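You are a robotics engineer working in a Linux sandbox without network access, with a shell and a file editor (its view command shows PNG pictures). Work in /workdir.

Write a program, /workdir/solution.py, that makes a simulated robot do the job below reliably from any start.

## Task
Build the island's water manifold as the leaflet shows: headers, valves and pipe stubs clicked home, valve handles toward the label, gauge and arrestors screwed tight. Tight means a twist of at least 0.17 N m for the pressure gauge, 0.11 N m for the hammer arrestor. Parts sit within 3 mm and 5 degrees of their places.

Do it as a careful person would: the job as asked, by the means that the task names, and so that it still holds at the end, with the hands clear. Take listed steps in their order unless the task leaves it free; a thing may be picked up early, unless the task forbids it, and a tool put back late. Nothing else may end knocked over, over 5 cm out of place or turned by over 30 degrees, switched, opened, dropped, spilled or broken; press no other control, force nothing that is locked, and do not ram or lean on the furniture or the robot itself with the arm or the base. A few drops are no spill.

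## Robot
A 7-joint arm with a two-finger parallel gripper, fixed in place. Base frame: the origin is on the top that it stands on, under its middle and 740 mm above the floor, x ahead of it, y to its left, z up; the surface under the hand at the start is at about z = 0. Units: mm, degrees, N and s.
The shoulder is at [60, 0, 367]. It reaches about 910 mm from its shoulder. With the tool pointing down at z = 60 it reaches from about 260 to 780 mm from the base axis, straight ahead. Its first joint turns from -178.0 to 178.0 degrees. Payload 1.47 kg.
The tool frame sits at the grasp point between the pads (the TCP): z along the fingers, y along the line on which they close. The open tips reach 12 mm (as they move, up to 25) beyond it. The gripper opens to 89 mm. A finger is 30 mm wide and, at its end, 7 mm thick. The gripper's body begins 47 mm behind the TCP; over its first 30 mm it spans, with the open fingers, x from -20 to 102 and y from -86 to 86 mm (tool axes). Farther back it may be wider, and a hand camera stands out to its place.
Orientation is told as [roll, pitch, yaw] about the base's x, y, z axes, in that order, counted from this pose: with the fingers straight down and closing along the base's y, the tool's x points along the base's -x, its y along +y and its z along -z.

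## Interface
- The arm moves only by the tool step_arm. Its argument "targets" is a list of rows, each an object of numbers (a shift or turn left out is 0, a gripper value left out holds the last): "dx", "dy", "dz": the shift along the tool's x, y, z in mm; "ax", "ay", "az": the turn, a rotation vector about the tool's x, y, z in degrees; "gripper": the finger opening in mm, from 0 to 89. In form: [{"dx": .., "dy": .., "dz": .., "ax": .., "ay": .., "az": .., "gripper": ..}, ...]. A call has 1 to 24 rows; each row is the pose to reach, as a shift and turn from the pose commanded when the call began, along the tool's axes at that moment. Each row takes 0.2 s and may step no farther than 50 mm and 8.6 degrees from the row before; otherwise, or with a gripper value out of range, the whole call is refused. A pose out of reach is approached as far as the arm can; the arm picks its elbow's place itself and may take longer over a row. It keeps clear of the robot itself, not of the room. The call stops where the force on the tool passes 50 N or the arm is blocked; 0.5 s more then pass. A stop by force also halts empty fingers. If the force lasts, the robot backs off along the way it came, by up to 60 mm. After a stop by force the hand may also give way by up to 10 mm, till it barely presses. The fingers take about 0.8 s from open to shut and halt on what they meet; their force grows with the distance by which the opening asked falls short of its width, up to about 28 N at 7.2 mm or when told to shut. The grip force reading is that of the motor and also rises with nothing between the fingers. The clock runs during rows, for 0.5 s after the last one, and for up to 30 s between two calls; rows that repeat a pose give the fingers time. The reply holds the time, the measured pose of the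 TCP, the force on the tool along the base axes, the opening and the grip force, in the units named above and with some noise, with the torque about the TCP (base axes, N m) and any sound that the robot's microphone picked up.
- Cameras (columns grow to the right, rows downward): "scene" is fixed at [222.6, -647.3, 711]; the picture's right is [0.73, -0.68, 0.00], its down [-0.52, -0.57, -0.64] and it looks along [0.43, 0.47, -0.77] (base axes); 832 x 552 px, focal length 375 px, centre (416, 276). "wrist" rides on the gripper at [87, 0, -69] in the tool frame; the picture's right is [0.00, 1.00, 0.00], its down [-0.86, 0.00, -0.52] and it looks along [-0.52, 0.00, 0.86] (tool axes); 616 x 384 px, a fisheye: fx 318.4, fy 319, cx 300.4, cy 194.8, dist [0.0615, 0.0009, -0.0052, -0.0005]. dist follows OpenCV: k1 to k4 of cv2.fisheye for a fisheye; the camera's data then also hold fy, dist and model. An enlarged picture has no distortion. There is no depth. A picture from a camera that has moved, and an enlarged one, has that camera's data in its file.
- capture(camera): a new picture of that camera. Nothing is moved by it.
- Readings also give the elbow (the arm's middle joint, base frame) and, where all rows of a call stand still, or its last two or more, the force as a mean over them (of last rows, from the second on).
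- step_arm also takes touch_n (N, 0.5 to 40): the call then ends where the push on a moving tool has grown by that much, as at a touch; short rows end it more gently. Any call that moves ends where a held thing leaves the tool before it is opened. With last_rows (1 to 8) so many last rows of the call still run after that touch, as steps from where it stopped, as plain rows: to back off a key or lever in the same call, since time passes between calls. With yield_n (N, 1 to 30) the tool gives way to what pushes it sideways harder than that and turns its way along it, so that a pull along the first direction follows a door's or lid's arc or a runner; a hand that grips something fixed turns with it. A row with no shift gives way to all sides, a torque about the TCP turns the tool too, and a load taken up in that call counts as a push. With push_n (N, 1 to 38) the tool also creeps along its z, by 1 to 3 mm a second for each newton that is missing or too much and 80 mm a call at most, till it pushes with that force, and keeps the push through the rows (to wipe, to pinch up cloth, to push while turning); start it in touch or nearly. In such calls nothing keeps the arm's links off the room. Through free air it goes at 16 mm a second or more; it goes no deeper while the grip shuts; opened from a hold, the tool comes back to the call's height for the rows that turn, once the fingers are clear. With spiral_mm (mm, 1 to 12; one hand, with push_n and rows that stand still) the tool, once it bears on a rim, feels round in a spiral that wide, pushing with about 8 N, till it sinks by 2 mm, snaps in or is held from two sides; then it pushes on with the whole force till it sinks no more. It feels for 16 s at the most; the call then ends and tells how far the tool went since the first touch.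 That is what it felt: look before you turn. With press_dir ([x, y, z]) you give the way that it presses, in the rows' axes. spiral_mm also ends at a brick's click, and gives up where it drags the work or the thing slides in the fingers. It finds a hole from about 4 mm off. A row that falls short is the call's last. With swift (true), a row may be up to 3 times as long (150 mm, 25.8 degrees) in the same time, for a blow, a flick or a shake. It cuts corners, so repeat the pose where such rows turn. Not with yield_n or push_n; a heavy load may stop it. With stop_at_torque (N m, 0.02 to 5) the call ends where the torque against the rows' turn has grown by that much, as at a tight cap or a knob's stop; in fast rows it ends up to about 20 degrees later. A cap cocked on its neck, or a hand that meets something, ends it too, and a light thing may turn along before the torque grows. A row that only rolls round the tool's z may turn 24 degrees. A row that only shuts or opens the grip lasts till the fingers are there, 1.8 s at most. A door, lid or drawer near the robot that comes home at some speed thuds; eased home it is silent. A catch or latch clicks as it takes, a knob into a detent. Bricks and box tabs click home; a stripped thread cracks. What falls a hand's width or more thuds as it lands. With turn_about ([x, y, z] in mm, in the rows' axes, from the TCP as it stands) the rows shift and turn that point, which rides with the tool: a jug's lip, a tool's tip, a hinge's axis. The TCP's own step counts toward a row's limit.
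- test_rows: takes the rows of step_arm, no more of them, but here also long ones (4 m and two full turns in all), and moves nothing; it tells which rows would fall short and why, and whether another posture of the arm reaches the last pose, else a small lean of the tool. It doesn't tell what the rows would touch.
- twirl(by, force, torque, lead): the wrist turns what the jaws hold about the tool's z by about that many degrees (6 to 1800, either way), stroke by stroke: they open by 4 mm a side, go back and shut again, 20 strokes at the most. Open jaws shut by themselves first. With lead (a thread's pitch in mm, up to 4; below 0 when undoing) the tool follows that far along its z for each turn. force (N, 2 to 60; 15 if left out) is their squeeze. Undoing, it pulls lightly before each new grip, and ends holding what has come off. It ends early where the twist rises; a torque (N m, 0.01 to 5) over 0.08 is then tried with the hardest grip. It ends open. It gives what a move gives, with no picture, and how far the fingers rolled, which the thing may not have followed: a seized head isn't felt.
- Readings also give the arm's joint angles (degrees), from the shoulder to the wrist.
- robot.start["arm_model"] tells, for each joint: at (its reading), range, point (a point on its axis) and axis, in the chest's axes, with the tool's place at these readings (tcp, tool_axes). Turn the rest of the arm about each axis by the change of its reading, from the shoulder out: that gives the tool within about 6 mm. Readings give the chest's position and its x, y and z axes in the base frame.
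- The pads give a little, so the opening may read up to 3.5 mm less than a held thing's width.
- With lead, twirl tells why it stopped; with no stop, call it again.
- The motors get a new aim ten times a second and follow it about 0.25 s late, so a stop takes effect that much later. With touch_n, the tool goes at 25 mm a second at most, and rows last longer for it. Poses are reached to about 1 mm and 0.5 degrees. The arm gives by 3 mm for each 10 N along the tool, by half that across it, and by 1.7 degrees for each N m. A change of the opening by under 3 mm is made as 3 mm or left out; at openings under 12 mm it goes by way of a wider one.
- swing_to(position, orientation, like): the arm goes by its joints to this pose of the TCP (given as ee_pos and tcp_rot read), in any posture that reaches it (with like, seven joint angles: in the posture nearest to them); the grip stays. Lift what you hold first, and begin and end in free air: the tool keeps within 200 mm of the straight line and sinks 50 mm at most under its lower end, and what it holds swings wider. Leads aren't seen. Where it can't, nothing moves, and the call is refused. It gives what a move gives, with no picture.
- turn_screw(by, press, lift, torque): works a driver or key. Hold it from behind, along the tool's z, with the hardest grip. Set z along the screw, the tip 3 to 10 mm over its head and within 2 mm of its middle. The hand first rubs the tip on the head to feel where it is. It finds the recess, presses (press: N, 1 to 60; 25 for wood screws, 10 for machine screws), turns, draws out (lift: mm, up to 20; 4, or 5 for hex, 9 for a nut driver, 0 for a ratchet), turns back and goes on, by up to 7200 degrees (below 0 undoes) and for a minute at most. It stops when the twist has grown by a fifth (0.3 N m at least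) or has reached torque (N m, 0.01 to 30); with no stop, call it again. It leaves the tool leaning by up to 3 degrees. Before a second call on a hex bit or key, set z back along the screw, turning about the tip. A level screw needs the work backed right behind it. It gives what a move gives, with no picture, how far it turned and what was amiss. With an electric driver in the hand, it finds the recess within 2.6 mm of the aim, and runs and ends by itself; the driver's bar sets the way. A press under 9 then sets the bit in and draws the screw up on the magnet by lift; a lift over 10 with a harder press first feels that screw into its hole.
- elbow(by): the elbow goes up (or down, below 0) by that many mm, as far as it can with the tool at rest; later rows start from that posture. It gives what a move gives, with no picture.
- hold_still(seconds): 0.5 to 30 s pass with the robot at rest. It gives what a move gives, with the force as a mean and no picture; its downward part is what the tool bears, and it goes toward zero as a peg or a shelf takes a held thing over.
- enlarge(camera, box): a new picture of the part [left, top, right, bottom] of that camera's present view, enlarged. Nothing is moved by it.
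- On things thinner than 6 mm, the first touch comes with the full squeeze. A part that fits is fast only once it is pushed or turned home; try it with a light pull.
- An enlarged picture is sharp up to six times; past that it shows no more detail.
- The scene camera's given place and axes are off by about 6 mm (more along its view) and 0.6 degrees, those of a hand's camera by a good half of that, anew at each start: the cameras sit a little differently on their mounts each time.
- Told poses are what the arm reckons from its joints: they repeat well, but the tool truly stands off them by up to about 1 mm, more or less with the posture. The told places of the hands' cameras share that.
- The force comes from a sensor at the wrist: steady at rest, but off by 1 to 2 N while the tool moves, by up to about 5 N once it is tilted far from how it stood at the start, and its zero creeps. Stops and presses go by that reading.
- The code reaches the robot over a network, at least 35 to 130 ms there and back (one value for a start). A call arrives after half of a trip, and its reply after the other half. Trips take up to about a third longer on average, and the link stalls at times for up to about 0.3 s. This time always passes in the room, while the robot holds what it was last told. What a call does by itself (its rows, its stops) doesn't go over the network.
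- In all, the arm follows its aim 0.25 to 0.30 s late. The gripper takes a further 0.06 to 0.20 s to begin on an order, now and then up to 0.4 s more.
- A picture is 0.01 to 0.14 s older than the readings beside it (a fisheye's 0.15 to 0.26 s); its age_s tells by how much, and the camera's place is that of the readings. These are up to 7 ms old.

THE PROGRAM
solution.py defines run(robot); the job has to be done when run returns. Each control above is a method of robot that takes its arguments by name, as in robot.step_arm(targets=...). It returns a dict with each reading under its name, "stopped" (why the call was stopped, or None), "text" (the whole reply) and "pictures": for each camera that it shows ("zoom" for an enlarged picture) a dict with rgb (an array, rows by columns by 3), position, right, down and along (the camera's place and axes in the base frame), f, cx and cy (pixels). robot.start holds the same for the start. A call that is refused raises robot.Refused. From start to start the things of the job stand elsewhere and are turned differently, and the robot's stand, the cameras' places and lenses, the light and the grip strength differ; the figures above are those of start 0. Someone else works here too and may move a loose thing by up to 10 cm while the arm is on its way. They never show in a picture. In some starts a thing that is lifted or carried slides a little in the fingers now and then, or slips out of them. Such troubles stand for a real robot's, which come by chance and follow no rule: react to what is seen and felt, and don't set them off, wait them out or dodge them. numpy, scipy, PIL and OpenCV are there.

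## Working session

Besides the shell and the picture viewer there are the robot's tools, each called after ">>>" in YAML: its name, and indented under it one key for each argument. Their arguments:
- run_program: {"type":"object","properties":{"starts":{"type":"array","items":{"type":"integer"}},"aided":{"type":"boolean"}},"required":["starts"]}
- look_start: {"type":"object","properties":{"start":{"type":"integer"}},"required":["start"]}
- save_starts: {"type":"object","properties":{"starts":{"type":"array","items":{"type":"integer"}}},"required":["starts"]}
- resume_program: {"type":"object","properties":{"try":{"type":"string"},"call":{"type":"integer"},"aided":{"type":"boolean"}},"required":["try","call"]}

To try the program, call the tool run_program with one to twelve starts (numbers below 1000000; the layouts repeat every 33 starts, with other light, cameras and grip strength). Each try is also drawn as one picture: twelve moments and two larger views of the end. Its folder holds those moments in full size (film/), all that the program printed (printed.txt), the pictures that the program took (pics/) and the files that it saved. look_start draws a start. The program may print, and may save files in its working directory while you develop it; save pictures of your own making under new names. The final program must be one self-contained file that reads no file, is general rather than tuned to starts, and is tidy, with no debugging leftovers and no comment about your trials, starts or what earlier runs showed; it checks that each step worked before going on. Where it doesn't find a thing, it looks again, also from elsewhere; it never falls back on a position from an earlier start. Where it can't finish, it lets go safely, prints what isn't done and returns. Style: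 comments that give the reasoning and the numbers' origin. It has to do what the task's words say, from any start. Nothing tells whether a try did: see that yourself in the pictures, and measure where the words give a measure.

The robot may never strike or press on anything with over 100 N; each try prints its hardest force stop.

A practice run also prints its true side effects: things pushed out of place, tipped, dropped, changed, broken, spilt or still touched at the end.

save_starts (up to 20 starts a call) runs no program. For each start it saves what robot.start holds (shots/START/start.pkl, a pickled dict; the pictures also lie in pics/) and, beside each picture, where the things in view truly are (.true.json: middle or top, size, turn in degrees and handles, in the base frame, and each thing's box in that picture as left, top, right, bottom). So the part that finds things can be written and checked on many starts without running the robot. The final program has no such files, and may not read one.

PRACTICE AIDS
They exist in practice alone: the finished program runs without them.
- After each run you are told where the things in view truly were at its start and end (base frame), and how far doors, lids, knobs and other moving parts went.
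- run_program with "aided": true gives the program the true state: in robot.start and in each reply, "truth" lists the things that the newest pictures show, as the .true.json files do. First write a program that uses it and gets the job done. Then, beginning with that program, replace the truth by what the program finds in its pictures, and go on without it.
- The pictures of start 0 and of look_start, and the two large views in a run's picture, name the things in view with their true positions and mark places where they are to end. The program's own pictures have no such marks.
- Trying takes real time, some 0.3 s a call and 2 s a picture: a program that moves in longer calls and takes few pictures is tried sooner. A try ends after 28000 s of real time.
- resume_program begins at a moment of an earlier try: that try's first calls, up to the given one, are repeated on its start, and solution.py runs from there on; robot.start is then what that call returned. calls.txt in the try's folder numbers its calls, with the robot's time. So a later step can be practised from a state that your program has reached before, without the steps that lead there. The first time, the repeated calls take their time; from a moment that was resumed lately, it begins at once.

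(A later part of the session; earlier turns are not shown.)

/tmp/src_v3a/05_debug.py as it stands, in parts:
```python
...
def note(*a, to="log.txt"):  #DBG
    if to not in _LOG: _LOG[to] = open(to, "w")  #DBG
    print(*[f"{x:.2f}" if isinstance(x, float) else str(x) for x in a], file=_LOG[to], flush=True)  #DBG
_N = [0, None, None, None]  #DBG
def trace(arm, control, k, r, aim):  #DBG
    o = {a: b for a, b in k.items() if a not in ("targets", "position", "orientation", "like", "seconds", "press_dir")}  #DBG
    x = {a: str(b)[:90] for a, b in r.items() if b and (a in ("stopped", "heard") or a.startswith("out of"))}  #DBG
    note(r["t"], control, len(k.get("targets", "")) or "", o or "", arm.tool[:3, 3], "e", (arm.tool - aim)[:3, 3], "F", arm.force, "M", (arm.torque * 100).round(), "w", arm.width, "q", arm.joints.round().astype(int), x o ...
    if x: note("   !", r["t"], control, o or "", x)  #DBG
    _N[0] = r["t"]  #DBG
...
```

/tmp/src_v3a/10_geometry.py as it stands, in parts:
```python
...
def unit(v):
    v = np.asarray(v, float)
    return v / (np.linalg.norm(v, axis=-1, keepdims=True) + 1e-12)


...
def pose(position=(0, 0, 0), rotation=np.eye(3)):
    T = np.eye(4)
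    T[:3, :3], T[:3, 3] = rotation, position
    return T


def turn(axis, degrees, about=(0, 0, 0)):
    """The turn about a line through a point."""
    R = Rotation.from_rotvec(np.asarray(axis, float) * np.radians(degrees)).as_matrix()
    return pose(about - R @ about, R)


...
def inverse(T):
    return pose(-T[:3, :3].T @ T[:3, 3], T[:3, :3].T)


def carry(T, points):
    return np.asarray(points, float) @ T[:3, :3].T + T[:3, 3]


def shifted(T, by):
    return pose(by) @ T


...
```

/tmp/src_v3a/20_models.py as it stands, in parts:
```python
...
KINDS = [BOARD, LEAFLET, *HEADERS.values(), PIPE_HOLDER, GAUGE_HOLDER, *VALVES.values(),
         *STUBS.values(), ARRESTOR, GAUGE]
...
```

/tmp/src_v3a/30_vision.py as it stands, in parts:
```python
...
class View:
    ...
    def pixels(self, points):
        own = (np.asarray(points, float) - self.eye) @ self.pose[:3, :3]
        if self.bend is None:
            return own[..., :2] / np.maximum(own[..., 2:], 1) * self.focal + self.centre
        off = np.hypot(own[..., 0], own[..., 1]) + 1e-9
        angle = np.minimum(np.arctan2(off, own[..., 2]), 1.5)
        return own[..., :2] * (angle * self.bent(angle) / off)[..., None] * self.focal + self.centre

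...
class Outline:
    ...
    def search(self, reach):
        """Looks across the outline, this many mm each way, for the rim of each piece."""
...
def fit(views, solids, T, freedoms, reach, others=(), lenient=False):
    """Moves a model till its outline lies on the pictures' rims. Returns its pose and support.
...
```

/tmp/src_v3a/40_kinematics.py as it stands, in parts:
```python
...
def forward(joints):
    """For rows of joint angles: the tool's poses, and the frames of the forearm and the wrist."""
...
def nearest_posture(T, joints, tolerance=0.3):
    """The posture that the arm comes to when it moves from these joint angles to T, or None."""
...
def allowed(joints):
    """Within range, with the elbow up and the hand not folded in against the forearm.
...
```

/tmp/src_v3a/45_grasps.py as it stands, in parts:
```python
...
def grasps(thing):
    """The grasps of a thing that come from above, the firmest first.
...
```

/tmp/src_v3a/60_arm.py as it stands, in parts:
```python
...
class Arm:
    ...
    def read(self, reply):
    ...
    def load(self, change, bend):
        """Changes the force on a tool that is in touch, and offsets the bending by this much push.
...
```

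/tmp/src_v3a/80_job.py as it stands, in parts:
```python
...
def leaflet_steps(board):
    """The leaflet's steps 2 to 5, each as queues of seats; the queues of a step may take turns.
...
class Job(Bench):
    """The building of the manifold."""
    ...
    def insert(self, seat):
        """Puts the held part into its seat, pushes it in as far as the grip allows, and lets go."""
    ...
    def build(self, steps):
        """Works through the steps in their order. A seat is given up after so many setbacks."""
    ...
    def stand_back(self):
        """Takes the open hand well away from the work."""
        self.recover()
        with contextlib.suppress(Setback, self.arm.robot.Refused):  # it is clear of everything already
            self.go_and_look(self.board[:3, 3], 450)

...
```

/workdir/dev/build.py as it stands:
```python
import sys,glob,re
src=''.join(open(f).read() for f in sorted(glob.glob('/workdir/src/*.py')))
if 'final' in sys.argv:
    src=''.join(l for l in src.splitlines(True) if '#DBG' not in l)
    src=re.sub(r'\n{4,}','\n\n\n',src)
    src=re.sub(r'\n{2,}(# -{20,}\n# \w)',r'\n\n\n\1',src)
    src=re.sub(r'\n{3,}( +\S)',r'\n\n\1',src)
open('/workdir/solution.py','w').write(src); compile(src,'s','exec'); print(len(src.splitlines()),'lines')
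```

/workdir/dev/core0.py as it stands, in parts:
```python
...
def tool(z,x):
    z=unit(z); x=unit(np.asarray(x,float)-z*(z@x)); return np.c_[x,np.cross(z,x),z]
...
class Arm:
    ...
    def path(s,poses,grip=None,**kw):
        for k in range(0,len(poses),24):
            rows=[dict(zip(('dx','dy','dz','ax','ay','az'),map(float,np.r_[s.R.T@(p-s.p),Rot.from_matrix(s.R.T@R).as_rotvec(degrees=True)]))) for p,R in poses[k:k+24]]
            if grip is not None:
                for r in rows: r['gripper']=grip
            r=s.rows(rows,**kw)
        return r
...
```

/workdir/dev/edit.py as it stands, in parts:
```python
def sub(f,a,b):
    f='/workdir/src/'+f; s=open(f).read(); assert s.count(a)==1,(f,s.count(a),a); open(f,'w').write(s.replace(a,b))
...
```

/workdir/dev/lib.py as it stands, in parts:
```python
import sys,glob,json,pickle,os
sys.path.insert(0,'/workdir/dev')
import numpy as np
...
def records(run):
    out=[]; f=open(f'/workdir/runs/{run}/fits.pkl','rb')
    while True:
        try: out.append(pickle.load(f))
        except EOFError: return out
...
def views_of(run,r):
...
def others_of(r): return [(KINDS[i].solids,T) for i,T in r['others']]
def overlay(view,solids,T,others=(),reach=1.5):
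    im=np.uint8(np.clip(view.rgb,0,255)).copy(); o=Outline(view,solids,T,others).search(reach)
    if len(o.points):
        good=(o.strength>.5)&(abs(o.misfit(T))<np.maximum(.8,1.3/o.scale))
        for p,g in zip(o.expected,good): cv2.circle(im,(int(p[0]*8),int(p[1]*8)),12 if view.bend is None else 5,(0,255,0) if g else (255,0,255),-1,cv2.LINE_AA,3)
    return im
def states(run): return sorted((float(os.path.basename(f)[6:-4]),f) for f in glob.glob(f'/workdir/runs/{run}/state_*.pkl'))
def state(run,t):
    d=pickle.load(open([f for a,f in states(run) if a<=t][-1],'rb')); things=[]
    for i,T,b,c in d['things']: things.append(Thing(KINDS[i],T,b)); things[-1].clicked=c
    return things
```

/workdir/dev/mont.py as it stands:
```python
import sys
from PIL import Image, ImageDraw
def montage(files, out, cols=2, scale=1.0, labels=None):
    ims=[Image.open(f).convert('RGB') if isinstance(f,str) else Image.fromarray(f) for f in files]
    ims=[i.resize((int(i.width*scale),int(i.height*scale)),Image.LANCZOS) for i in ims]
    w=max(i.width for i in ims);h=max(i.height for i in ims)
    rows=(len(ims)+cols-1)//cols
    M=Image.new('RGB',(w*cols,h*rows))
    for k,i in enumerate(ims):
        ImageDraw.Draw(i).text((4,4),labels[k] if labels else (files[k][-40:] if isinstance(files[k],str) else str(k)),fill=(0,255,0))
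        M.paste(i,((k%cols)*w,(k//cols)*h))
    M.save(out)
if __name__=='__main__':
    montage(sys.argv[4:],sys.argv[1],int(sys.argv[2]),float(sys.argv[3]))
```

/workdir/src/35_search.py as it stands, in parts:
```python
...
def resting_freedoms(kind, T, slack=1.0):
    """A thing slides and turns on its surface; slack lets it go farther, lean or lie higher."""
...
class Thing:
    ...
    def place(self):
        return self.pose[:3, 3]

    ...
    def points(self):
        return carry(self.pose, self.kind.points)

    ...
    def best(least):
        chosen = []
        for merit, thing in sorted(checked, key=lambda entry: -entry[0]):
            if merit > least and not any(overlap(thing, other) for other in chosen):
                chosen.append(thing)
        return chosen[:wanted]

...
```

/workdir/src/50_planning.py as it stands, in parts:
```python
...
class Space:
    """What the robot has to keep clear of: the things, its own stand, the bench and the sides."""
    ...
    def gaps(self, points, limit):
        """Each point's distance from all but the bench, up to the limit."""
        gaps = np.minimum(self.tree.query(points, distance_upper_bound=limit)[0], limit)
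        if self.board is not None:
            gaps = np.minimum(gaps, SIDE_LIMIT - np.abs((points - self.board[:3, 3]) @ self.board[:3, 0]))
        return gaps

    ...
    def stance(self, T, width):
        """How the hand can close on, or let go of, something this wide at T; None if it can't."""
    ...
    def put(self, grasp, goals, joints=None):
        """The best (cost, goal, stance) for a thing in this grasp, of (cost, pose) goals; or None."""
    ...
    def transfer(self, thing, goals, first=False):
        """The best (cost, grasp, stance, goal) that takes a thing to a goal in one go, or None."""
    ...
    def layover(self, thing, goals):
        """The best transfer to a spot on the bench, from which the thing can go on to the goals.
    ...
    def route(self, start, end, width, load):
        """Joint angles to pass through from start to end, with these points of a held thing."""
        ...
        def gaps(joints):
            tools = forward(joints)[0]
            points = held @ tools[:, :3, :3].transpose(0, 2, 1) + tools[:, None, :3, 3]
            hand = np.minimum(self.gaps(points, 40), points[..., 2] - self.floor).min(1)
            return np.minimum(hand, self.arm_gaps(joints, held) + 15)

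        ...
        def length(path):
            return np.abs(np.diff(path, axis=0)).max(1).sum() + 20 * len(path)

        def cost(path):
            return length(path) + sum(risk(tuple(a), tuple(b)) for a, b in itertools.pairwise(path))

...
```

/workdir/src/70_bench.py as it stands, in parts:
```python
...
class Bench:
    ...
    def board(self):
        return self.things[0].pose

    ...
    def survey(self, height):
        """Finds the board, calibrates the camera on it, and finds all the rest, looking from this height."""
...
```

```bash
cd /workdir && sed -n 345,375p src/50_planning.py; grep -n "def hop" -A32 src/60_arm.py | cut -d- -f2-; cat > /tmp/h.py <<'E'
import glob,re,numpy as np,collections
S=collections.defaultdict(list); slips=[]
for d in sorted(glob.glob('/workdir/runs/04[0-8]_*')+glob.glob('/workdir/runs/03[5-9]_*')):
    try: T=open(d+'/trace.txt').read().splitlines(); L=open(d+'/log.txt').read()
    except: continue
    kinds=re.findall(r'  pick (?:blue |red )?(\w+).*\n(?:   !.*\n)*  gripped ([\d.]+) of ([\d.]+).* tilt ([\d.]+)',L)
    rows=[]
    for l in T:
        m=re.match(r'([\d.]+) (\w+) .*?\[([^\]]*)\] e .* w ([\d.]+) q',l)
        if m: rows.append((float(m[1]),m[2],np.array(m[3].split(),float),float(m[4]),l))
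    i=0;k=0
    while i<len(rows)-3:
        # pick signature: move touch 5, grip, lift touch 20/15
        if "'touch_n': 5}" in rows[i][4] and rows[i+1][1]=='step_arm' and 'touch' not in rows[i+1][4] and re.search("'touch_n': (20|15)}",rows[i+2][4]) and rows[i+1][3]<rows[i][3]-2:
            w=rows[i+1][3]
            while k<len(kinds) and abs(float(kinds[k][1])-w)>.01: k+=1
            if k>=len(kinds): break
            j=i+2; zs=[]; lost=None
            while j<len(rows) and rows[j][1]!='hold_still':
                if rows[j][1]=='swing_to': zs.append(rows[j][2][2])
                if rows[j][3]<9: lost=rows[j]; break
                j+=1
            S[kinds[k][0]].append((max(zs) if zs else 0,np.mean(zs) if zs else 0,len(zs),rows[min(j,len(rows)-1)][0]-rows[i+1][0]))
            if lost: slips.append((d[-16:],kinds[k],lost[0],lost[1],lost[2],len(zs),[r[3] for r in rows[i+1:j]]))
            i=j;k+=1
        i+=1
for k,v in S.items():
    v=np.array(v); print(k,len(v),'max z pct',np.percentile(v[:,0],[10,50,75,90]).round(),'mean z',np.percentile(v[:,1],[10,50,90]).round(),'hops',v[:,2].mean().round(1),'s',v[:,3].mean().round(1))
for s in slips: print(*s)
E
python3 /tmp/h.py
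```

```text
                if allowed(tip[None])[0] and cost([way[-1], tip]) < np.inf:
                    grown.append(way + [tip])
                    back = min(other, key=lambda way: np.linalg.norm(way[-1] - tip))
                    if cost([tip, back[-1]]) < np.inf:
                        return (grown[-1] + back[::-1])[::-1 if count % 2 else 1]
            return None

        at_ends = gaps(np.array([start, end])) - 3
        outs, backs, chosen = ways_up(start), ways_up(end), None
        for path in sorted((out + back[::-1] for out in outs for back in backs), key=length):
            best = cost(chosen) if chosen else np.inf
            if length(path) > best:
                break
            if cost(path) < best:
                chosen = path
        if not chosen: note("  detour", start, end, at_ends)  #DBG
        chosen = chosen or detour([[way for way in ways if len(way) == 1 or cost(way) < np.inf]
                                   for ways in (outs, backs)])
        return chosen and chosen[1:]

    def lookouts(self, point, distance, joints, bearing=None, roll=None):
        """Postures, the best first, from which the wrist camera sees the point: from above, or from this bearing."""
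        hiders = [(STAND, np.eye(4))] + [thing.body for thing in self.things if thing.kind is LEAFLET]
        options = []
        for slant, side in [(0, 0)] + list(itertools.product((18, 35), range(0, 360, 45))):
            back = Z * np.cos(np.radians(slant)) + heading(side) * np.sin(np.radians(slant))
            wanted = Z if bearing is None else unit(Z + 0.55 * heading(bearing))
            eye = point + back * distance
            if first_hit(hiders, eye, -back[None])[0][0] < distance - 20:
                continue
            for turned in range(0, 360, 45):
174:    def hop(self, joints, halvings=3):
        """With a load, swing_to refuses a path that tilts the tool much; half of it tilts less."""
        T = forward(joints)[0, 0]
        angles = Rotation.from_matrix((T @ FINGERS_DOWN)[:3, :3]).as_euler("xyz", degrees=True)
        try:
            self.call("swing_to", T, position=T[:3, 3].tolist(), orientation=angles.tolist(), like=joints.tolist())
        except self.robot.Refused as refusal:
            note("   refused", self.joints, joints, str(refusal)[:20])  #DBG
            if halvings and np.abs(joints - self.joints).max() > 8 and allowed((self.joints + joints)[None] / 2)[0]:
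                self.hop((self.joints + joints) / 2, halvings - 1)
                self.hop(joints, halvings - 1)
            else:
                self.move(T)
        if "left the tool" in str(self.stopped):
            raise Setback("the part slipped out of the fingers")
        if self.miss(T) > 25:
            raise Setback("the arm did not get where it was sent")

    def follow(self, route, holding):
        """Goes through these postures in hops that are short enough to keep to the planned path."""
        width = self.width
        for end in route:
            start = self.joints
            count = int(np.abs(end - start).max() / (35 if holding else 50)) + 1
            for joints in np.linspace(start, end, count + 1)[1:]:
                if np.abs(joints - self.joints).max() > 1.5 and joints[1] > -34:
                    self.hop(joints)
                if holding and self.width < width - 6:
                    raise Setback("the part slipped out of the fingers")

    def look(self, point=None, radius=None):
        """A view from the wrist."""
        self.rest()  # the fisheye's picture is up to 0.26 s old
header 107 max z pct [161. 244. 275. 488.] mean z [145. 181. 293.] hops 4.4 s 15.1
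arrestor 92 max z pct [185. 220. 327. 348.] mean z [148. 190. 251.] hops 5.4 s 14.3
gauge 58 max z pct [184. 188. 189. 191.] mean z [151. 176. 183.] hops 3.0 s 11.3
valve 287 max z pct [169. 256. 296. 358.] mean z [136. 187. 249.] hops 5.1 s 13.3
stub 232 max z pct [256. 261. 262. 265.] mean z [231. 242. 254.] hops 3.5 s 11.3
runs/036_start15 ('valve', '25.20', '26.30', '30.00') 1209.7 step_arm [ 140.1 -530.4  100.5] 0 [25.2, 25.2]
runs/036_start16 ('arrestor', '24.80', '25', '30.00') 537.2 step_arm [473.1 383.4  60.5] 0 [24.8]
runs/036_start16 ('valve', '24.50', '26.30', '43.91') 1102.0 step_arm [ 337.  -478.    54.3] 0 [24.5]
runs/036_start16 ('valve', '24.80', '26.30', '20.01') 1336.3 swing_to [ 545.8 -257.9  102.8] 1 [24.8, 24.8, 23.1]
runs/037_start46 ('valve', '24.80', '26.30', '19.96') 903.3 swing_to [ 248.4 -342.1  219.5] 2 [24.8, 24.8, 24.8, 24.8]
runs/037_start46 ('valve', '24.80', '26.30', '0.02') 1240.5 swing_to [ 347.9 -519.6  168.5] 2 [24.8, 24.8, 24.8, 24.8]
runs/037_start53 ('header', '27.60', '28.40', '15.03') 220.5 step_arm [458.8 126.6  74.3] 0 [27.6, 27.6]
runs/037_start53 ('valve', '25.20', '26.30', '0.02') 1225.2 swing_to [ 154.8 -538.1  120.9] 4 [25.2, 25.2, 25.2, 25.2, 24.7, 24.7]
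runs/037_start53 ('stub', '15.60', '16', '20.01') 1565.8 swing_to [ 415.7 -482.9  271.7] 3 [15.6, 15.6, 15.6, 15.6, 15.6]
runs/039_start56 ('valve', '25.20', '26.30', '30.00') 1063.2 step_arm [ 431.9 -512.2   60.6] 0 [25.2]
runs/039_start56 ('stub', '15.50', '16', '19.95') 1772.6 swing_to [ 302.5 -491.8  208.6] 2 [15.5, 15.5, 15.5, 15.5]
runs/042_start69 ('valve', '26.00', '26.30', '10.00') 1459.6 step_arm [ 489.  -515.5   63.8] 0 [26.0]
runs/042_start70 ('header', '28.10', '28.40', '20.04') 139.7 swing_to [417.6 -31.9 195.2] 2 [28.1, 28.1, 28.1, 28.1, 28.1, 27.8]
runs/042_start70 ('gauge', '50.00', '50.80', '35.01') 492.1 swing_to [365.9 194.  145.7] 1 [50.0, 50.0, 50.0]
runs/042_start70 ('valve', '25.20', '26.30', '29.98') 1262.5 swing_to [ 341.9 -468.   129.2] 1 [25.2, 25.2, 25.2]
s/043_start33001 ('valve', '25.10', '26.30', '0.09') 1202.4 step_arm [ 450.1 -369.7   64.2] 0 [25.1]
s/043_start77391 ('valve', '24.80', '26.30', '20.04') 807.3 step_arm [ 408.4 -503.6   62.3] 0 [24.8]
s/043_start77391 ('valve', '25.20', '26.30', '30.00') 904.5 step_arm [ 257.7 -387.8  101.6] 0 [25.2, 25.2]
ns/048_start2031 ('valve', '24.80', '26.30', '29.92') 967.8 step_arm [ 128.9 -363.1   57.9] 0 [24.8]
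ns/048_start2071 ('arrestor', '24.80', '25', '31.46') 713.2 step_arm [256.3 420.   64.5] 0 [24.8]
```

```bash
cd /workdir; grep -n "def transfer" -A28 src/50_planning.py | cut -d- -f2-; grep -n "def put" -A22 src/50_planning.py | cut -d- -f2-; grep -n "def nearest_posture" -A22 src/40_kinematics.py | cut -d- -f2-; grep -n "def allowed" -A16 src/40_kinematics.py | cut -d- -f2-; sed -n 8,60p src/50_planning.py
```

```text
142:    def transfer(self, thing, goals, first=False):
        """The best (cost, grasp, stance, goal) that takes a thing to a goal in one go, or None."""
        best = None
        for grasp in grasps(thing):
            if best and (first or grasp.cost > best[0] - 0.5):
                break
            if not any((goal @ grasp.pose)[2, 2] < -0.25 for _, goal in goals):
                continue
            pick = self.stance(thing.pose @ grasp.pose, grasp.width)
            if pick and (not best or grasp.cost + pick.cost < best[0] - 0.3) and leaves_room(thing, pick):
                put = self.put(grasp, goals, pick.joints)
                if put and (not best or grasp.cost + pick.cost + put[0] < best[0]):
                    best = (grasp.cost + pick.cost + put[0], grasp, pick, put[1])
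        return best

    def pressing(self, point, opening, tilts, mishaps):
        """The stance for the fingertips on a point, at one of these (tilt, cost) pairs; or None."""
        best, stir = (np.inf, None), np.random.default_rng(mishaps)
        for tilt, cost in tilts:
            for side, roll in itertools.product(range(0, 360 if tilt else 1, 60), range(0, 360, 30)):
                tip = pose(point) @ turn(heading(side), tilt) @ frame((0, 0, 0), -Z, heading(roll))
                own = cost + min(mishaps, 2) * 2 * stir.random()
                stance = self.stance(tip @ pose(-Z * fingertip(opening)), opening - 6) if own < best[0] else None
                if stance and own + stance.cost < best[0]:
                    best = (own + stance.cost, stance)
        return best[1]

    def rolling(self, thing):
        """For rolling a part away from a wall along which it lies: (stance, stroke, the part's shift) or None.
127:    def put(self, grasp, goals, joints=None):
        """The best (cost, goal, stance) for a thing in this grasp, of (cost, pose) goals; or None."""
        best = None
        for cost, goal in sorted(goals, key=lambda entry: entry[0]):
            if best and cost >= best[0] - 0.3:
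                break
            T = goal @ grasp.pose
            stance = self.stance(T, grasp.width) if T[2, 2] < -0.25 else None
            if stance:
                # Turning the wrist over needs a high, wide swing, which is best done empty-handed.
                swing = 0 if joints is None else np.abs(stance.joints - joints)[2:6].max() / 120
                if not best or cost + stance.cost + swing < best[0]:
                    best = (cost + stance.cost + swing, goal, stance)
        return best

    def transfer(self, thing, goals, first=False):
        """The best (cost, grasp, stance, goal) that takes a thing to a goal in one go, or None."""
        best = None
        for grasp in grasps(thing):
            if best and (first or grasp.cost > best[0] - 0.5):
                break
            if not any((goal @ grasp.pose)[2, 2] < -0.25 for _, goal in goals):
                continue
76:def nearest_posture(T, joints, tolerance=0.3):
    """The posture that the arm comes to when it moves from these joint angles to T, or None."""
    joints = np.array(joints, float)
    for _ in range(20):
        tools = forward(joints + np.vstack([np.zeros(7), 0.01 * np.eye(7)]))[0]
        turns = Rotation.from_matrix(T[:3, :3] @ tools[:, :3, :3].transpose(0, 2, 1)).as_rotvec()
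        misses = np.hstack([T[:3, 3] - tools[:, :3, 3], 300 * turns])
        if np.linalg.norm(misses[0]) < tolerance:
            return joints if room(joints).min() > 2 else None
        free = ramp(room(joints), 3, 12)  # a joint near its end takes no part
        slopes = (misses[0] - misses[1:]) / 0.01 * free[:, None]
        step = free * (slopes @ np.linalg.solve(slopes.T @ slopes + 0.1 * tolerance * np.eye(6), misses[0]))
        joints += step / max(1, np.abs(step).max() / 4)
    return None


def allowed(joints):
    """Within range, with the elbow up and the hand not folded in against the forearm.

    swing_to refuses a posture in which the upper arm leans back by more than some 35 degrees.
    """
    return ((room(joints).min(1) > 2) & (joints[:, 1] > -33) & (joints[:, 1] < 85)
            & (np.abs(joints[:, 2]) < 100) & (joints[:, 5] < 120))
92:def allowed(joints):
    """Within range, with the elbow up and the hand not folded in against the forearm.

    swing_to refuses a posture in which the upper arm leans back by more than some 35 degrees.
    """
    return ((room(joints).min(1) > 2) & (joints[:, 1] > -33) & (joints[:, 1] < 85)
            & (np.abs(joints[:, 2]) < 100) & (joints[:, 5] < 120))


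def room(joints):
    """Degrees left to the nearer end of each joint's range."""
    return np.minimum(joints - RANGES[:, 0], RANGES[:, 1] - joints)


def strain(joints):
    """Low for an easy posture: elbow up, wrist not flipped, no joint near its end, not stretched."""
    return ((joints[:, 2] / 50) ** 2 + (joints[:, 4] / 110) ** 2 + ramp(joints[:, 3], 50, 25) * 4
DEAD_END = 20  # a cost above that of any transfer that leads to the goal
STAND_POINTS = np.vstack([solid.surface(9) for solid in STAND])
# The arm as balls that enclose it in the fixed camera's pictures: (frame of forward(), centre, radius).
ARM_BALLS = [(1, (0, 0, 0), 72), (1, (-70, 0, 70), 60), (1, (-77, 0, 150), 55), (1, (-77, 0, 230), 55),
             (2, (0, 0, 0), 62), (2, (-76, 0, 0), 58), (2, (-76, 0, 45), 46)]
# The two ends of the shoulder's housing, and how near to them the robot lets the last five balls come.
HOUSING, HOUSING_ROOM = np.array([(0, 80, 0), (0, -65, 0)]), np.array([128, 128, 128, 82, 82])


@functools.cache
def hand_points(width, coarse=False):
    """Points on the fingers, and on the rest of the hand, in the tool frame."""
    shapes = finger_shapes(width)
    return (np.vstack([solid.surface(9 if coarse else 3) for solid in shapes[:4]]),
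            np.vstack([solid.surface(18 if coarse else 9) for solid in shapes[4:] + HAND_BODY]))


@functools.cache
def own_tree(kind):
    return cKDTree(kind.points)


def leaves_room(thing, stance):
    """Whether the hand is clear of the thing's other parts, at this stance and on its way there."""
    for out in (0, 10, 20, 30, 40):
        own = inverse(thing.pose) @ shifted(stance.tool, stance.way * out)
        for points, room in zip(hand_points(stance.opening), (1.5, 5)):
            if own_tree(thing.kind).query(carry(own, points), distance_upper_bound=room)[0].min() < room:
                return False
    return True


class Stance:
    """A pose of the tool at a thing, with the opening, the way out and the posture at its end."""

    def __init__(self, tool, opening, way, joints, cost):
        self.tool, self.opening, self.way, self.joints, self.cost = tool, opening, way, joints, cost

    @property
    def above(self):
        return shifted(self.tool, self.way * LIFT)


class Space:
    """What the robot has to keep clear of: the things, its own stand, the bench and the sides."""

    def __init__(self, things, floor=0):
        self.things, self.floor = things, floor
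        self.board = next((thing.pose for thing in things if thing.kind is BOARD), None)
        self.tree = cKDTree(np.vstack([STAND_POINTS] + [thing.points for thing in things]))
        self.known = {}

    def gaps(self, points, limit):
```

```bash
cd /workdir && cp -r src /tmp/src_v3c && cp -r src dev/src_v3c && cat > /tmp/e.py <<'E'
import sys; sys.path.insert(0,'/workdir/dev')
from edit import *
sub('50_planning.py','''        at_ends = gaps(np.array([start, end])) - 3
''','''        def lowered(path):
            """The path in short hops, each as low as there is room for: a part that is lost then falls less far."""
            hops = [start] + [joints for a, b in itertools.pairwise(path)
                              for joints in np.linspace(a, b, int(np.abs(b - a).max() / LOADED_HOP) + 2)[1:]]
            for _, k in itertools.product(range(12), range(1, len(hops) - 1)):
                T = shifted(forward(hops[k])[0, 0], -Z * 20)
                lower = nearest_posture(T, hops[k], 3) if carry(T, held)[:, 2].min() > OVER_LOOSE else None
                if lower is not None and allowed(lower[None])[0]:
                    old, new = hops[k - 1:k + 2], [hops[k - 1], lower, hops[k + 1]]
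                    if length(new) < length(old) + 12 and cost(new) - length(new) < cost(old) - length(old) + 2:
                        hops[k] = lower
            return hops

        at_ends = gaps(np.array([start, end])) - 3
''')
sub('50_planning.py','''        return chosen and chosen[1:]
''','''        return chosen and (lowered(chosen) if len(load) and not os.environ.get("HIGH") else chosen)[1:]
''')
sub('50_planning.py','''DEAD_END = 20''','''LOADED_HOP = 35  # degrees; over more, a swing with a load is often refused
OVER_LOOSE = 100  # clears any loose part, wherever someone may have moved it; a stub in its holder is 88 mm high
DEAD_END = 20''')
sub('60_arm.py','(35 if holding else 50)','(LOADED_HOP if holding else 50)')
E
python3 /tmp/e.py; cat > /tmp/r.py <<'E'
from lib import *
import time,collections
def profile(start,route,load):
    P=[start]+route; J=np.vstack([np.linspace(a,b,int(np.abs(b-a).max()/3)+2) for a,b in itertools.pairwise(P)])
    tools=forward(J)[0]; z=(load@tools[:,:3,:3].transpose(0,2,1)+tools[:,None,:3,3])[...,2].min(1)
    hops=sum(int(np.abs(b-a).max()/35)+1 for a,b in itertools.pairwise(P))
    return z.max(),z.mean(),z[len(z)//6:-len(z)//6].min(),hops
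S=collections.defaultdict(list); t00=time.time()
for run in sys.argv[1:]:
    for t,f in states(run):
        d=pickle.load(open(f,'rb')); things=state(run,t); steps=leaflet_steps(things[0]); seats=[s for qs in steps for q in qs for s in q]
        for s,(p,done) in zip(seats,d['seats']): s.part,s.done=p and things[p],done
        seat=next((s for s in seats if not s.part),None)
        L=[x for x in things if seat and x.kind is seat.kind and not x.built]
        if not L: continue
        th=L[0]; sp=Space([x for x in things if x is not th]); plan=sp.transfer(th,seat.goals,True)
        if not plan: continue
        _,g,pick,goal=plan; put=sp.put(g,seat.goals,pick.joints)[2]; load=carry(inverse(g.pose),th.kind.points[::4]); row=[]
        for hi in ('1',''):
            os.environ['HIGH']=hi; t0=time.time(); r=sp.route(pick.joints,put.joints,g.width,load)
            if r: row+=list(profile(pick.joints,r,load))+[time.time()-t0]
        if len(row)==10: S[th.kind.name].append(row)
        if time.time()-t00>480: break
for k,v in S.items(): v=np.array(v); print(k,len(v),'old max,mean,min,hops,cpu',v[:,:5].mean(0),'new',v[:,5:].mean(0),'least',v[:,2].min().round(),v[:,7].min().round())
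E
(dev/py /tmp/r.py 043_start33001 043_start77391 043_start165007 > /tmp/r1.txt 2>&1 &) ; dev/py /tmp/r.py 048_start2031 048_start2042 048_start2052; sleep 20; cat /tmp/r1.txt
```

```text
header 7 old max,mean,min,hops,cpu [342.8 226.4 173.6   8.1   3.4] new [257.  183.8 148.8   9.    4.5] least 98.0 98.0
gauge 3 old max,mean,min,hops,cpu [242.8 183.6 139.2   5.7   0.1] new [234.8 146.4 105.    8.3   0.2] least 118.0 91.0
arrestor 6 old max,mean,min,hops,cpu [190.5 148.4 126.    5.8   0.2] new [156.2 116.7 101.8   6.    0.5] least 89.0 91.0
valve 16 old max,mean,min,hops,cpu [217.5 141.9 107.6   5.6   0.5] new [147.  113.2  97.2   5.9   1.2] least 68.0 68.0
stub 15 old max,mean,min,hops,cpu [296.4 214.6 150.1   4.5   0. ] new [274.5 163.3 110.1   6.9   0.3] least 104.0 97.0
header 6 old max,mean,min,hops,cpu [424.4 273.8 194.9   7.3   3.8] new [305.1 206.6 146.4   9.    5.4] least 183.0 113.0
gauge 3 old max,mean,min,hops,cpu [174.7 142.5 120.1   5.7   0.1] new [173.  123.9 102.4   8.3   0.2] least 117.0 96.0
arrestor 5 old max,mean,min,hops,cpu [177.4 133.  109.7   5.6   0.1] new [153.7 119.5  98.1   5.8   0.3] least 84.0 85.0
valve 15 old max,mean,min,hops,cpu [225.7 146.5 105.2   5.9   0.4] new [153.6 114.   95.7   6.3   1.1] least 67.0 67.0
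stub 15 old max,mean,min,hops,cpu [293.2 213.9 150.2   4.8   0.1] new [278.7 165.3 117.1   6.9   0.5] least 107.0 94.0
```

```bash
cd /workdir && cp src/50_planning.py dev/planning_low_carry.py && cp dev/src_v3c/*.py src/ && cat > RESUME <<'E'
/workdir/runs/060_start144477/state_survey.pkl
job = Job(arm.robot); arm = job.arm
job.survey(520)
steps = leaflet_steps(job.things[0])
rng, left, plain = np.random.default_rng(int(abs(job.board[1, 3]) * 100)), dict(header=0, gauge=1, arrestor=2, valve=3, stub=3), arm.call
def call(control, aim, **k):
    plain(control, aim, **k)
    if job.held and left[job.held.kind.name] and control == "swing_to" and not arm.empty and rng.random() < (0.3 if job.held.kind.name in ("gauge", "arrestor") else 0.15):
        left[job.held.kind.name] -= 1
        note("STAGED DROP", job.held.kind, arm.tool[:3, 3], "t", _N[0])
        plain("step_arm", arm.aim, targets=[{"gripper": arm.width + 20.0}])
        plain("step_arm", arm.aim, targets=[{"gripper": 0.0}])
arm.call = call
job.build(steps)
job.stand_back()
print("drops left:", left, [(str(s.kind), s.setbacks, str(s.trouble)) for qs in steps for q in qs for s in q if not s.done])
E
cp RESUME dev/resume_drops.txt; python3 dev/build.py
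```

```text
2764 lines
```

>>> resume_program:
  try: "043_start256649"
  call: 1

```text
start 256649: the program ran to its end; ended at 3148 s after 1793 calls; force stops 0; side effects: none; picture: runs/065_start256649/film.png
truly, at the start (base frame, mm): cold header middle [278.0, 105.0, 31.0], turned -2.0 degrees; hot header middle [274.0, 175.0, 31.0], turned 4.0 degrees; hammer arrestor middle [435.0, 311.0, 13.0], turned -78.0 degrees; hammer arrestor middle [366.0, 358.0, 13.0], turned 9.0 degrees; pressure gauge middle [215.0, 352.0, 26.0], turned 104.0 degrees; blue valve middle [103.0, -321.0, 13.0], turned 108.0 degrees; blue valve middle [390.0, -286.0, 13.0], turned 170.0 degrees; blue valve middle [188.0, -429.0, 13.0], turned 20.0 degrees; red valve middle [86.0, -484.0, 13.0], turned 113.0 degrees; red valve middle [389.0, -395.0, 13.0], turned 132.0 degrees; blue pipe stub middle [228.0, -579.0, 48.0], turned -98.0 degrees; blue pipe stub middle [327.0, -593.0, 48.0], turned -98.0 degrees; blue pipe stub middle [426.0, -608.0, 48.0], turned -98.0 degrees; red pipe stub middle [277.0, -586.0, 48.0], turned -98.0 degrees; red pipe stub middle [376.0, -600.0, 48.0], turned -98.0 degrees; pipe holder middle [327.0, -593.0, 15.0], turned -98.0 degrees
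truly, at the end (base frame, mm): cold header middle [215.0, -154.0, 52.0], turned -90.0 degrees; hot header middle [315.0, -190.0, 52.0], turned -90.0 degrees; hammer arrestor middle [315.0, -107.0, 109.0], turned -97.0 degrees; hammer arrestor middle [114.0, -88.0, 12.0], turned -36.0 degrees; pressure gauge middle [215.0, -37.0, 86.0], turned -82.0 degrees; blue valve middle [207.0, -225.0, 93.0], turned -91.0 degrees; blue valve middle [207.0, -285.0, 93.0], turned -91.0 degrees; blue valve middle [207.0, -165.0, 93.0], turned -89.0 degrees; red valve middle [307.0, -285.0, 93.0], turned -90.0 degrees; red valve middle [307.0, -225.0, 93.0], turned -91.0 degrees; blue pipe stub middle [178.0, -133.0, 45.0], turned 160.0 degrees; blue pipe stub middle [215.0, -165.0, 143.0], turned 131.0 degrees; blue pipe stub middle [215.0, -225.0, 143.0], turned 33.0 degrees; red pipe stub middle [316.0, -284.0, 143.0], turned -48.0 degrees; red pipe stub middle [315.0, -225.0, 143.0], turned 69.0 degrees; manifold leaflet middle [560.0, -92.0, 133.0], turned -93.0 degrees
drops left: {'header': 0, 'gauge': 0, 'arrestor': 0, 'valve': 0, 'stub': 0} [('arrestor', 12, "the hand can't get at the arrestor"), ('blue stub', 12, "the hand can't get at the blue stub")]
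```

```bash
cd /workdir; grep "STAGED\|SETBACK\|^found.* [1-9] of\|DONE\|  roll\|END" runs/065_start256649/log.txt | cut -c1-130 | uniq | head -100
```

```text
found leaflet 1 of 1 [466. -88.   0.]
found blue header 1 of 1 [280. 105.  21.]
found red header 1 of 1 [276. 175.  20.]
found pipe holder 1 of 1 [ 329. -596.    1.]
found gauge holder 1 of 1 [312. 265.  -1.]
found blue valve 3 of 3 [ 102. -314.   13.] [ 196. -427.   14.] [ 385. -286.   13.]
found red valve 2 of 2 [  85. -479.   14.] [ 386. -390.   13.]
found blue stub 3 of 3 [ 230. -580.   47.] [ 428. -610.   47.] [ 328. -595.   48.]
found red stub 2 of 2 [ 279. -587.   48.] [ 378. -602.   47.]
found arrestor 2 of 2 [438. 312.  11.] [369. 361.  11.]
found gauge 1 of 1 [217. 354.  27.]
DONE red header t 201.40 cpu 79.20
DONE blue header t 315.40 cpu 96.49
STAGED DROP gauge [299.4  61.3 180.7] t 369.90
SETBACK gauge the part slipped out of the fingers t 373.60
found gauge 1 of 1 [291.  65.  25.]
SETBACK gauge the fingers did not close on the gauge t 445.50
found gauge 1 of 1 [381.  64.  25.]
DONE gauge t 669.50 cpu 171.03
STAGED DROP arrestor [410.5 264.8 128.9] t 729.60
SETBACK arrestor the part slipped out of the fingers t 732.10
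found arrestor 2 of 2 [479. 204.  12.] [437. 310.  12.]
STAGED DROP arrestor [ 234.2 -103.5  203.7] t 814.40
SETBACK arrestor the part slipped out of the fingers t 817.00
found arrestor 1 of 1 [ 144. -122.   49.]
DONE arrestor t 1025.80 cpu 259.55
SETBACK arrestor something is no longer where it was t 1035.90
found arrestor 1 of 1 [ 141. -125.   49.]
SETBACK arrestor something is no longer where it was t 1074.90
found arrestor 1 of 1 [133. -81.  12.]
SETBACK arrestor the hand can't get at the arrestor t 1115.30
SETBACK arrestor the hand can't get at the arrestor t 1122.70
SETBACK arrestor the hand can't get at the arrestor t 1129.80
SETBACK arrestor the hand can't get at the arrestor t 1137.00
SETBACK arrestor the hand can't get at the arrestor t 1144.40
SETBACK arrestor the hand can't get at the arrestor t 1151.50
SETBACK arrestor the hand can't get at the arrestor t 1158.70
SETBACK arrestor the hand can't get at the arrestor t 1165.90
STAGED DROP red valve [ 129.3 -454.2  166. ] t 1206.30
SETBACK red valve the part slipped out of the fingers t 1208.80
found red valve 1 of 1 [ 185. -566.   13.]
STAGED DROP red valve [ 356.7 -372.6  159.9] t 1256.80
SETBACK red valve the part slipped out of the fingers t 1259.30
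found red valve 1 of 1 [ 242. -440.   13.]
found arrestor 1 of 1 [116. -87.  12.]
SETBACK red valve the fingers met something on their way to the red valve t 1303.80
STAGED DROP blue valve [ 119.4 -313.5  123.7] t 1340.50
SETBACK blue valve the part slipped out of the fingers t 1343.10
found blue valve 1 of 1 [  80. -471.   13.]
SETBACK blue valve the blue valve is upside down t 1447.70
DONE red valve t 1636.90 cpu 412.11
DONE blue valve t 1713.90 cpu 432.07
SETBACK red valve the fingers met something on their way to the red valve t 1745.20
DONE red valve t 1896.00 cpu 460.86
DONE blue valve t 2007.50 cpu 487.77
DONE blue valve t 2158.40 cpu 497.12
STAGED DROP blue stub [ 220.9 -169.4  261.4] t 2225.10
SETBACK blue stub the part slipped out of the fingers t 2227.40
found blue stub 1 of 1 [ 182. -131.   26.]
SETBACK blue stub the hand can't get at the blue stub t 2247.30
SETBACK blue stub the hand can't get at the blue stub t 2260.40
SETBACK blue stub the hand can't get at the blue stub t 2273.40
SETBACK blue stub the hand can't get at the blue stub t 2286.60
SETBACK blue stub the hand can't get at the blue stub t 2299.60
SETBACK blue stub the hand can't get at the blue stub t 2312.60
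STAGED DROP blue stub [ 360.7 -439.5  273.5] t 2398.00
SETBACK blue stub the part slipped out of the fingers t 2400.40
found blue stub 1 of 1 [ 297. -419.    8.]
DONE blue stub t 2528.50 cpu 705.95
DONE blue stub t 2604.50 cpu 710.68
SETBACK blue stub the hand can't get at the blue stub t 2608.70
SETBACK blue stub the hand can't get at the blue stub t 2626.70
SETBACK blue stub the hand can't get at the blue stub t 2647.00
SETBACK blue stub the hand can't get at the blue stub t 2670.60
SETBACK blue stub the hand can't get at the blue stub t 2690.20
SETBACK blue stub the hand can't get at the blue stub t 2713.50
SETBACK blue stub the hand can't get at the blue stub t 2733.10
SETBACK blue stub the hand can't get at the blue stub t 2756.70
SETBACK blue stub the hand can't get at the blue stub t 2776.30
SETBACK blue stub the hand can't get at the blue stub t 2800.10
SETBACK blue stub the hand can't get at the blue stub t 2819.30
SETBACK blue stub the hand can't get at the blue stub t 2842.70
STAGED DROP red stub [ 334.5 -350.4  237.4] t 2913.70
SETBACK red stub the part slipped out of the fingers t 2916.10
found red stub 1 of 1 [ 385. -361.    8.]
DONE red stub t 3068.40 cpu 932.42
DONE red stub t 3142.80 cpu 936.17
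END t 3147.60 cpu 936.30 MB 526
```

View /workdir/runs/065_start256649/film.png

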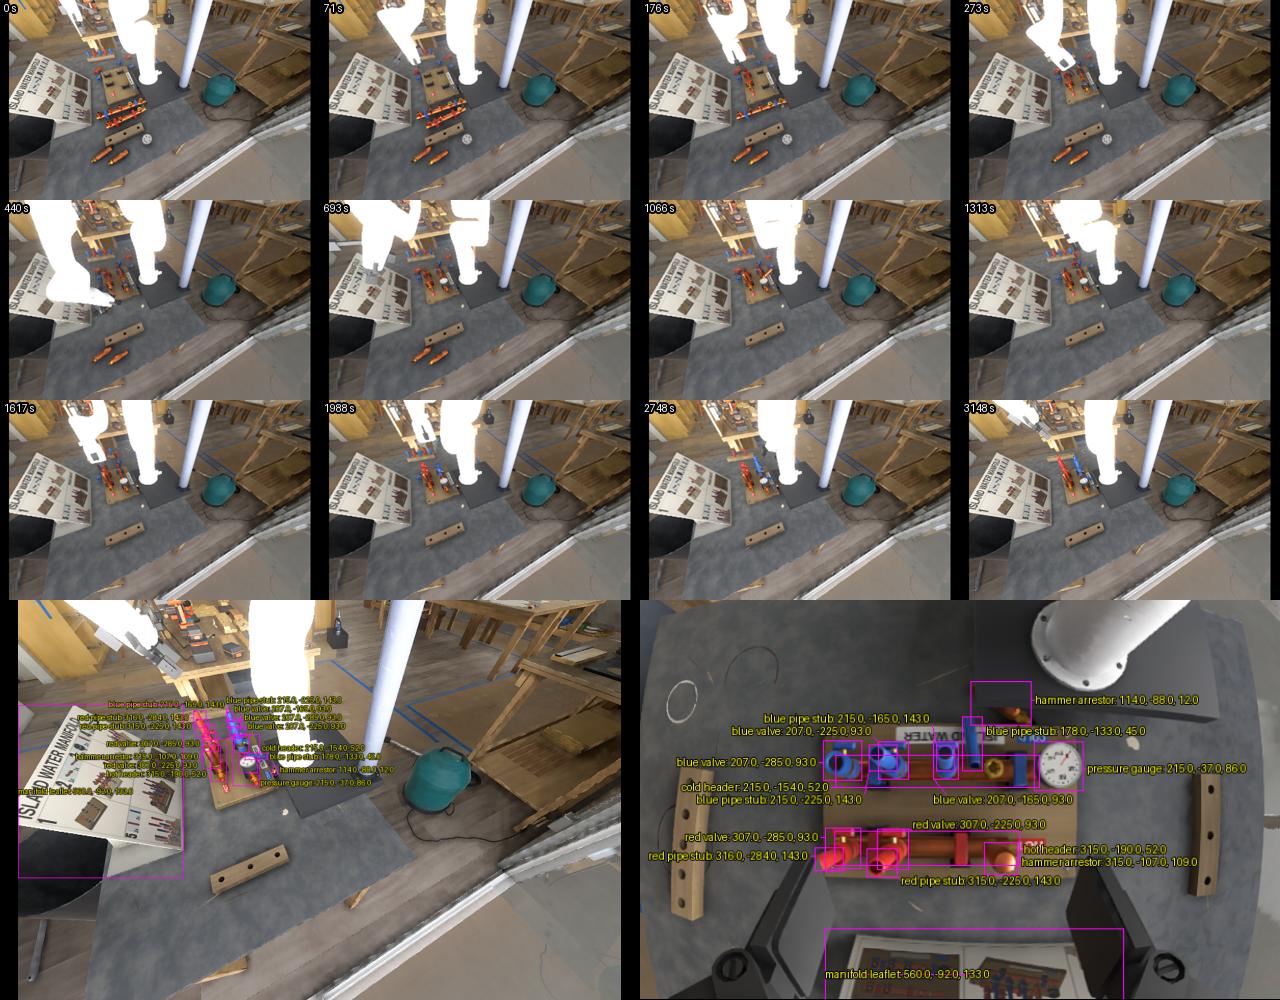

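```bash
cd /workdir && cat > /tmp/o5.py <<'E'
from lib import *
import time
run='065_start256649'
R=[r for r in records(run) if r['tag']=='confirm' and KINDS[r['kind']].name=='stub' and np.linalg.norm(r['T'][:2,3]-(180,-132))<25]
print([(r['t'],round(r['met'],2)) for r in R])
ims=[]
for r in R[:3]:
    V=views_of(run,r); k=KINDS[r['kind']]; out=[]; S=r['T']; side=unit(np.cross(Z,S[:3,2])); best=(None,0)
    for tip in (0,-14,14,-28,28,-42,42):
        T=turn(side,tip,S[:3,3])@S; T=shifted(T,Z*(18-carry(T,k.corners)[:,2].min()))
        T,met=fit(V,k.solids,T,resting_freedoms(k,T,4),7,others_of(r)); out.append((tip,round(met,2),T[:3,3].round().tolist()))
        if met>best[1]: best=(T,met)
    print(r['t'],len(V),out)
    for P in (r['fitted'],best[0]):
        im=overlay(V[0],k.solids,P,others_of(r)); c=V[0].pixels(P[:3,3]).astype(int); ims.append(cv2.resize(im[max(0,c[1]-70):c[1]+70,max(0,c[0]-70):c[0]+70],(390,390)))
Image.fromarray(np.hstack(ims[:4])).save('/tmp/s.png')
things=state(run,2250); th=min((x for x in things if x.kind.name=='stub'),key=lambda x:np.linalg.norm(x.place[:2]-(180,-132)))
th.pose=best[0]; print(th.pose)
steps=leaflet_steps(things[0]); seats=[s for qs in steps for q in qs for s in q]
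d=pickle.load(open([f for a,f in states(run) if a<=2250][-1],'rb'))
for s,(p,done) in zip(seats,d['seats']): s.part,s.done=p and things[p],done
seat=next(s for s in seats if s.kind is th.kind and not s.part); sp=Space([x for x in things if x is not th])
print('stances',sum(1 for g in grasps(th) if sp.stance(th.pose@g.pose,g.width)))
p=sp.transfer(th,seat.goals); print(p and p[0]); p=sp.layover(th,seat.goals); print(p and p[0][0])
E
dev/py /tmp/o5.py
```

```text
[(2247.3, np.float64(0.77)), (2260.4, np.float64(0.76)), (2273.4, np.float64(0.78)), (2286.6, np.float64(0.79)), (2299.6, np.float64(0.79)), (2312.6, np.float64(0.79)), (2608.7, np.float64(0.87)), (2626.7, np.float64(0.84)), (2647.0, np.float64(0.68)), (2670.6, np.float64(0.81)), (2690.2, np.float64(0.64)), (2713.5, np.float64(0.84)), (2733.1, np.float64(0.61)), (2756.7, np.float64(0.8)), (2776.3, np.float64(0.66)), (2800.1, np.float64(0.82)), (2819.3, np.float64(0.65)), (2842.7, np.float64(0.82)), (2936.1, np.float64(0.07))]
2247.3 1 [(0, np.float64(0.78), [183.0, -133.0, 27.0]), (-14, np.float64(0.91), [183.0, -133.0, 37.0]), (14, np.float64(0.82), [184.0, -133.0, 36.0]), (-28, np.float64(1.0), [179.0, -134.0, 44.0]), (28, np.float64(0.81), [185.0, -133.0, 44.0]), (-42, np.float64(1.0), [179.0, -134.0, 51.0]), (42, np.float64(0.73), [183.0, -133.0, 51.0])]
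2260.4 1 [(0, np.float64(0.76), [182.0, -133.0, 27.0]), (-14, np.float64(0.97), [183.0, -133.0, 37.0]), (14, np.float64(0.84), [183.0, -133.0, 36.0]), (-28, np.float64(1.0), [179.0, -134.0, 44.0]), (28, np.float64(0.81), [185.0, -133.0, 44.0]), (-42, np.float64(1.0), [178.0, -134.0, 51.0]), (42, np.float64(0.73), [183.0, -133.0, 51.0])]
2273.4 1 [(0, np.float64(0.77), [182.0, -133.0, 27.0]), (-14, np.float64(0.93), [183.0, -133.0, 36.0]), (14, np.float64(0.84), [184.0, -133.0, 35.0]), (-28, np.float64(1.0), [179.0, -134.0, 44.0]), (28, np.float64(0.79), [185.0, -133.0, 44.0]), (-42, np.float64(0.99), [178.0, -134.0, 51.0]), (42, np.float64(0.71), [183.0, -133.0, 51.0])]
[[  -0.1   -0.6    0.8  178.7]
 [   1.    -0.     0.1 -133.7]
 [   0.     0.8    0.6   43.9]
 [   0.     0.     0.     1. ]]
stances 0
None
None
```

View /tmp/s.png

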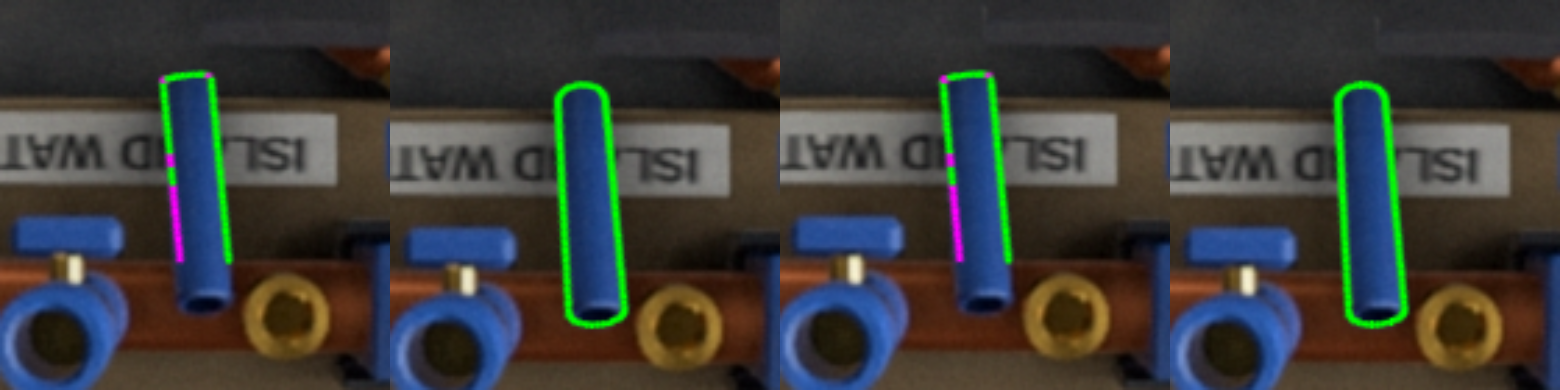

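```bash
cd /workdir && rm -f RESUME && python3 dev/build.py final && python3 dev/lint.py; awk 'length>120' solution.py | wc -l; diff dev/final_v2.py solution.py; grep -n "open(\|pickle\|os\.\|DBG\|truth" solution.py; cp solution.py dev/final_v3.py; md5sum solution.py; python3 -c "print([s%33 for s in (71003,152919,233340,384765,466128,547592,628051,709416,790883,871247,952610,983374)])"; ls runs | grep -c "71003\|152919\|233340\|384765\|466128\|547592\|628051\|709416\|790883\|871247\|952610\|983374"
```

```text
2675 lines
undefined set()
0
292c292,294
<     HEADERS[_colour] = Kind("header", _colour, 1, header_shape(_colour), [UPRIGHT, LYING, turn(X, -90)])
---
>     # A header that has fallen may also stand on the flat ends of its spigots.
>     HEADERS[_colour] = Kind("header", _colour, 1, header_shape(_colour), [UPRIGHT, LYING, turn(X, -90)],
>                             [turn(X, 180)])
933c935,941
<     tipped, met = fit(views, kind.solids, start, resting_freedoms(kind, start, 4), 7, others)
---
>     starts, freedoms = [start], resting_freedoms(kind, start, 4)
>     if kind.name == "header":
>         # One that leans is rolled about its tube and stands on an edge. A fit follows that by some 6 degrees.
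>         rolled = [start @ turn(X, roll) for roll in range(-48, 49, 12)]
>         starts += [shifted(T, Z * (level - carry(T, kind.corners)[:, 2].min())) for T in rolled]
>         freedoms.append((start[:3, 0], start[:3, 3], 6))
>     tipped, met = max((fit(views, kind.solids, T, freedoms, 7, others) for T in starts), key=lambda entry: entry[1])
1195c1203
<             (5, -6, -18, 18, 30, 41, 55, -35), (0, -20, 20, -38, 38, -52, 52, -62, 62, -75, 75, -90, 90),
---
>             (5, -6, -18, 18, 30, 41, 55, -35), (0, -20, 20, -38, 38, -52, 52, -62, 62, -75, 75, -90, 90, -128, 128),
1496,1497c1504,1505
<         def roofed(shift, heights):
<             return any(PLATE.outside(points + shift + Z * height).min() < 3 for height in heights)
---
>         def room(shifts):
>             return min(PLATE.outside(points + shift).min() for shift in shifts)
1499c1507,1508
<         if not roofed(0, range(0, 105, 15)):
---
>         upward = np.outer(range(0, 105, 15), Z)
>         if room(upward) >= 3:
1500a1510
>         least = min(3, room([0]) - 0.5)  # a thing that leans on the plate must only come no closer
1505c1515
<             if roofed(0, [lift]) or roofed(slide - heading(bearing) * 8, range(0, 105, 15)):
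---
>             if room(upward + slide - heading(bearing) * 8) < 3 or room(np.linspace(Z * lift, slide, 12)) < least:
2056a2067,2069
>         lean = inverse(thing.pose) @ alone
>         if thing.kind.name == "header" and abs(rotation_vector(lean)[0]) > 5:  # its roll shows best from close by
>             self.hold = self.hold @ lean
b48326806f992b286a217784910ac137  solution.py
[20, 30, 30, 18, 3, 23, 28, 15, 5, 14, 32, 7]
0
```

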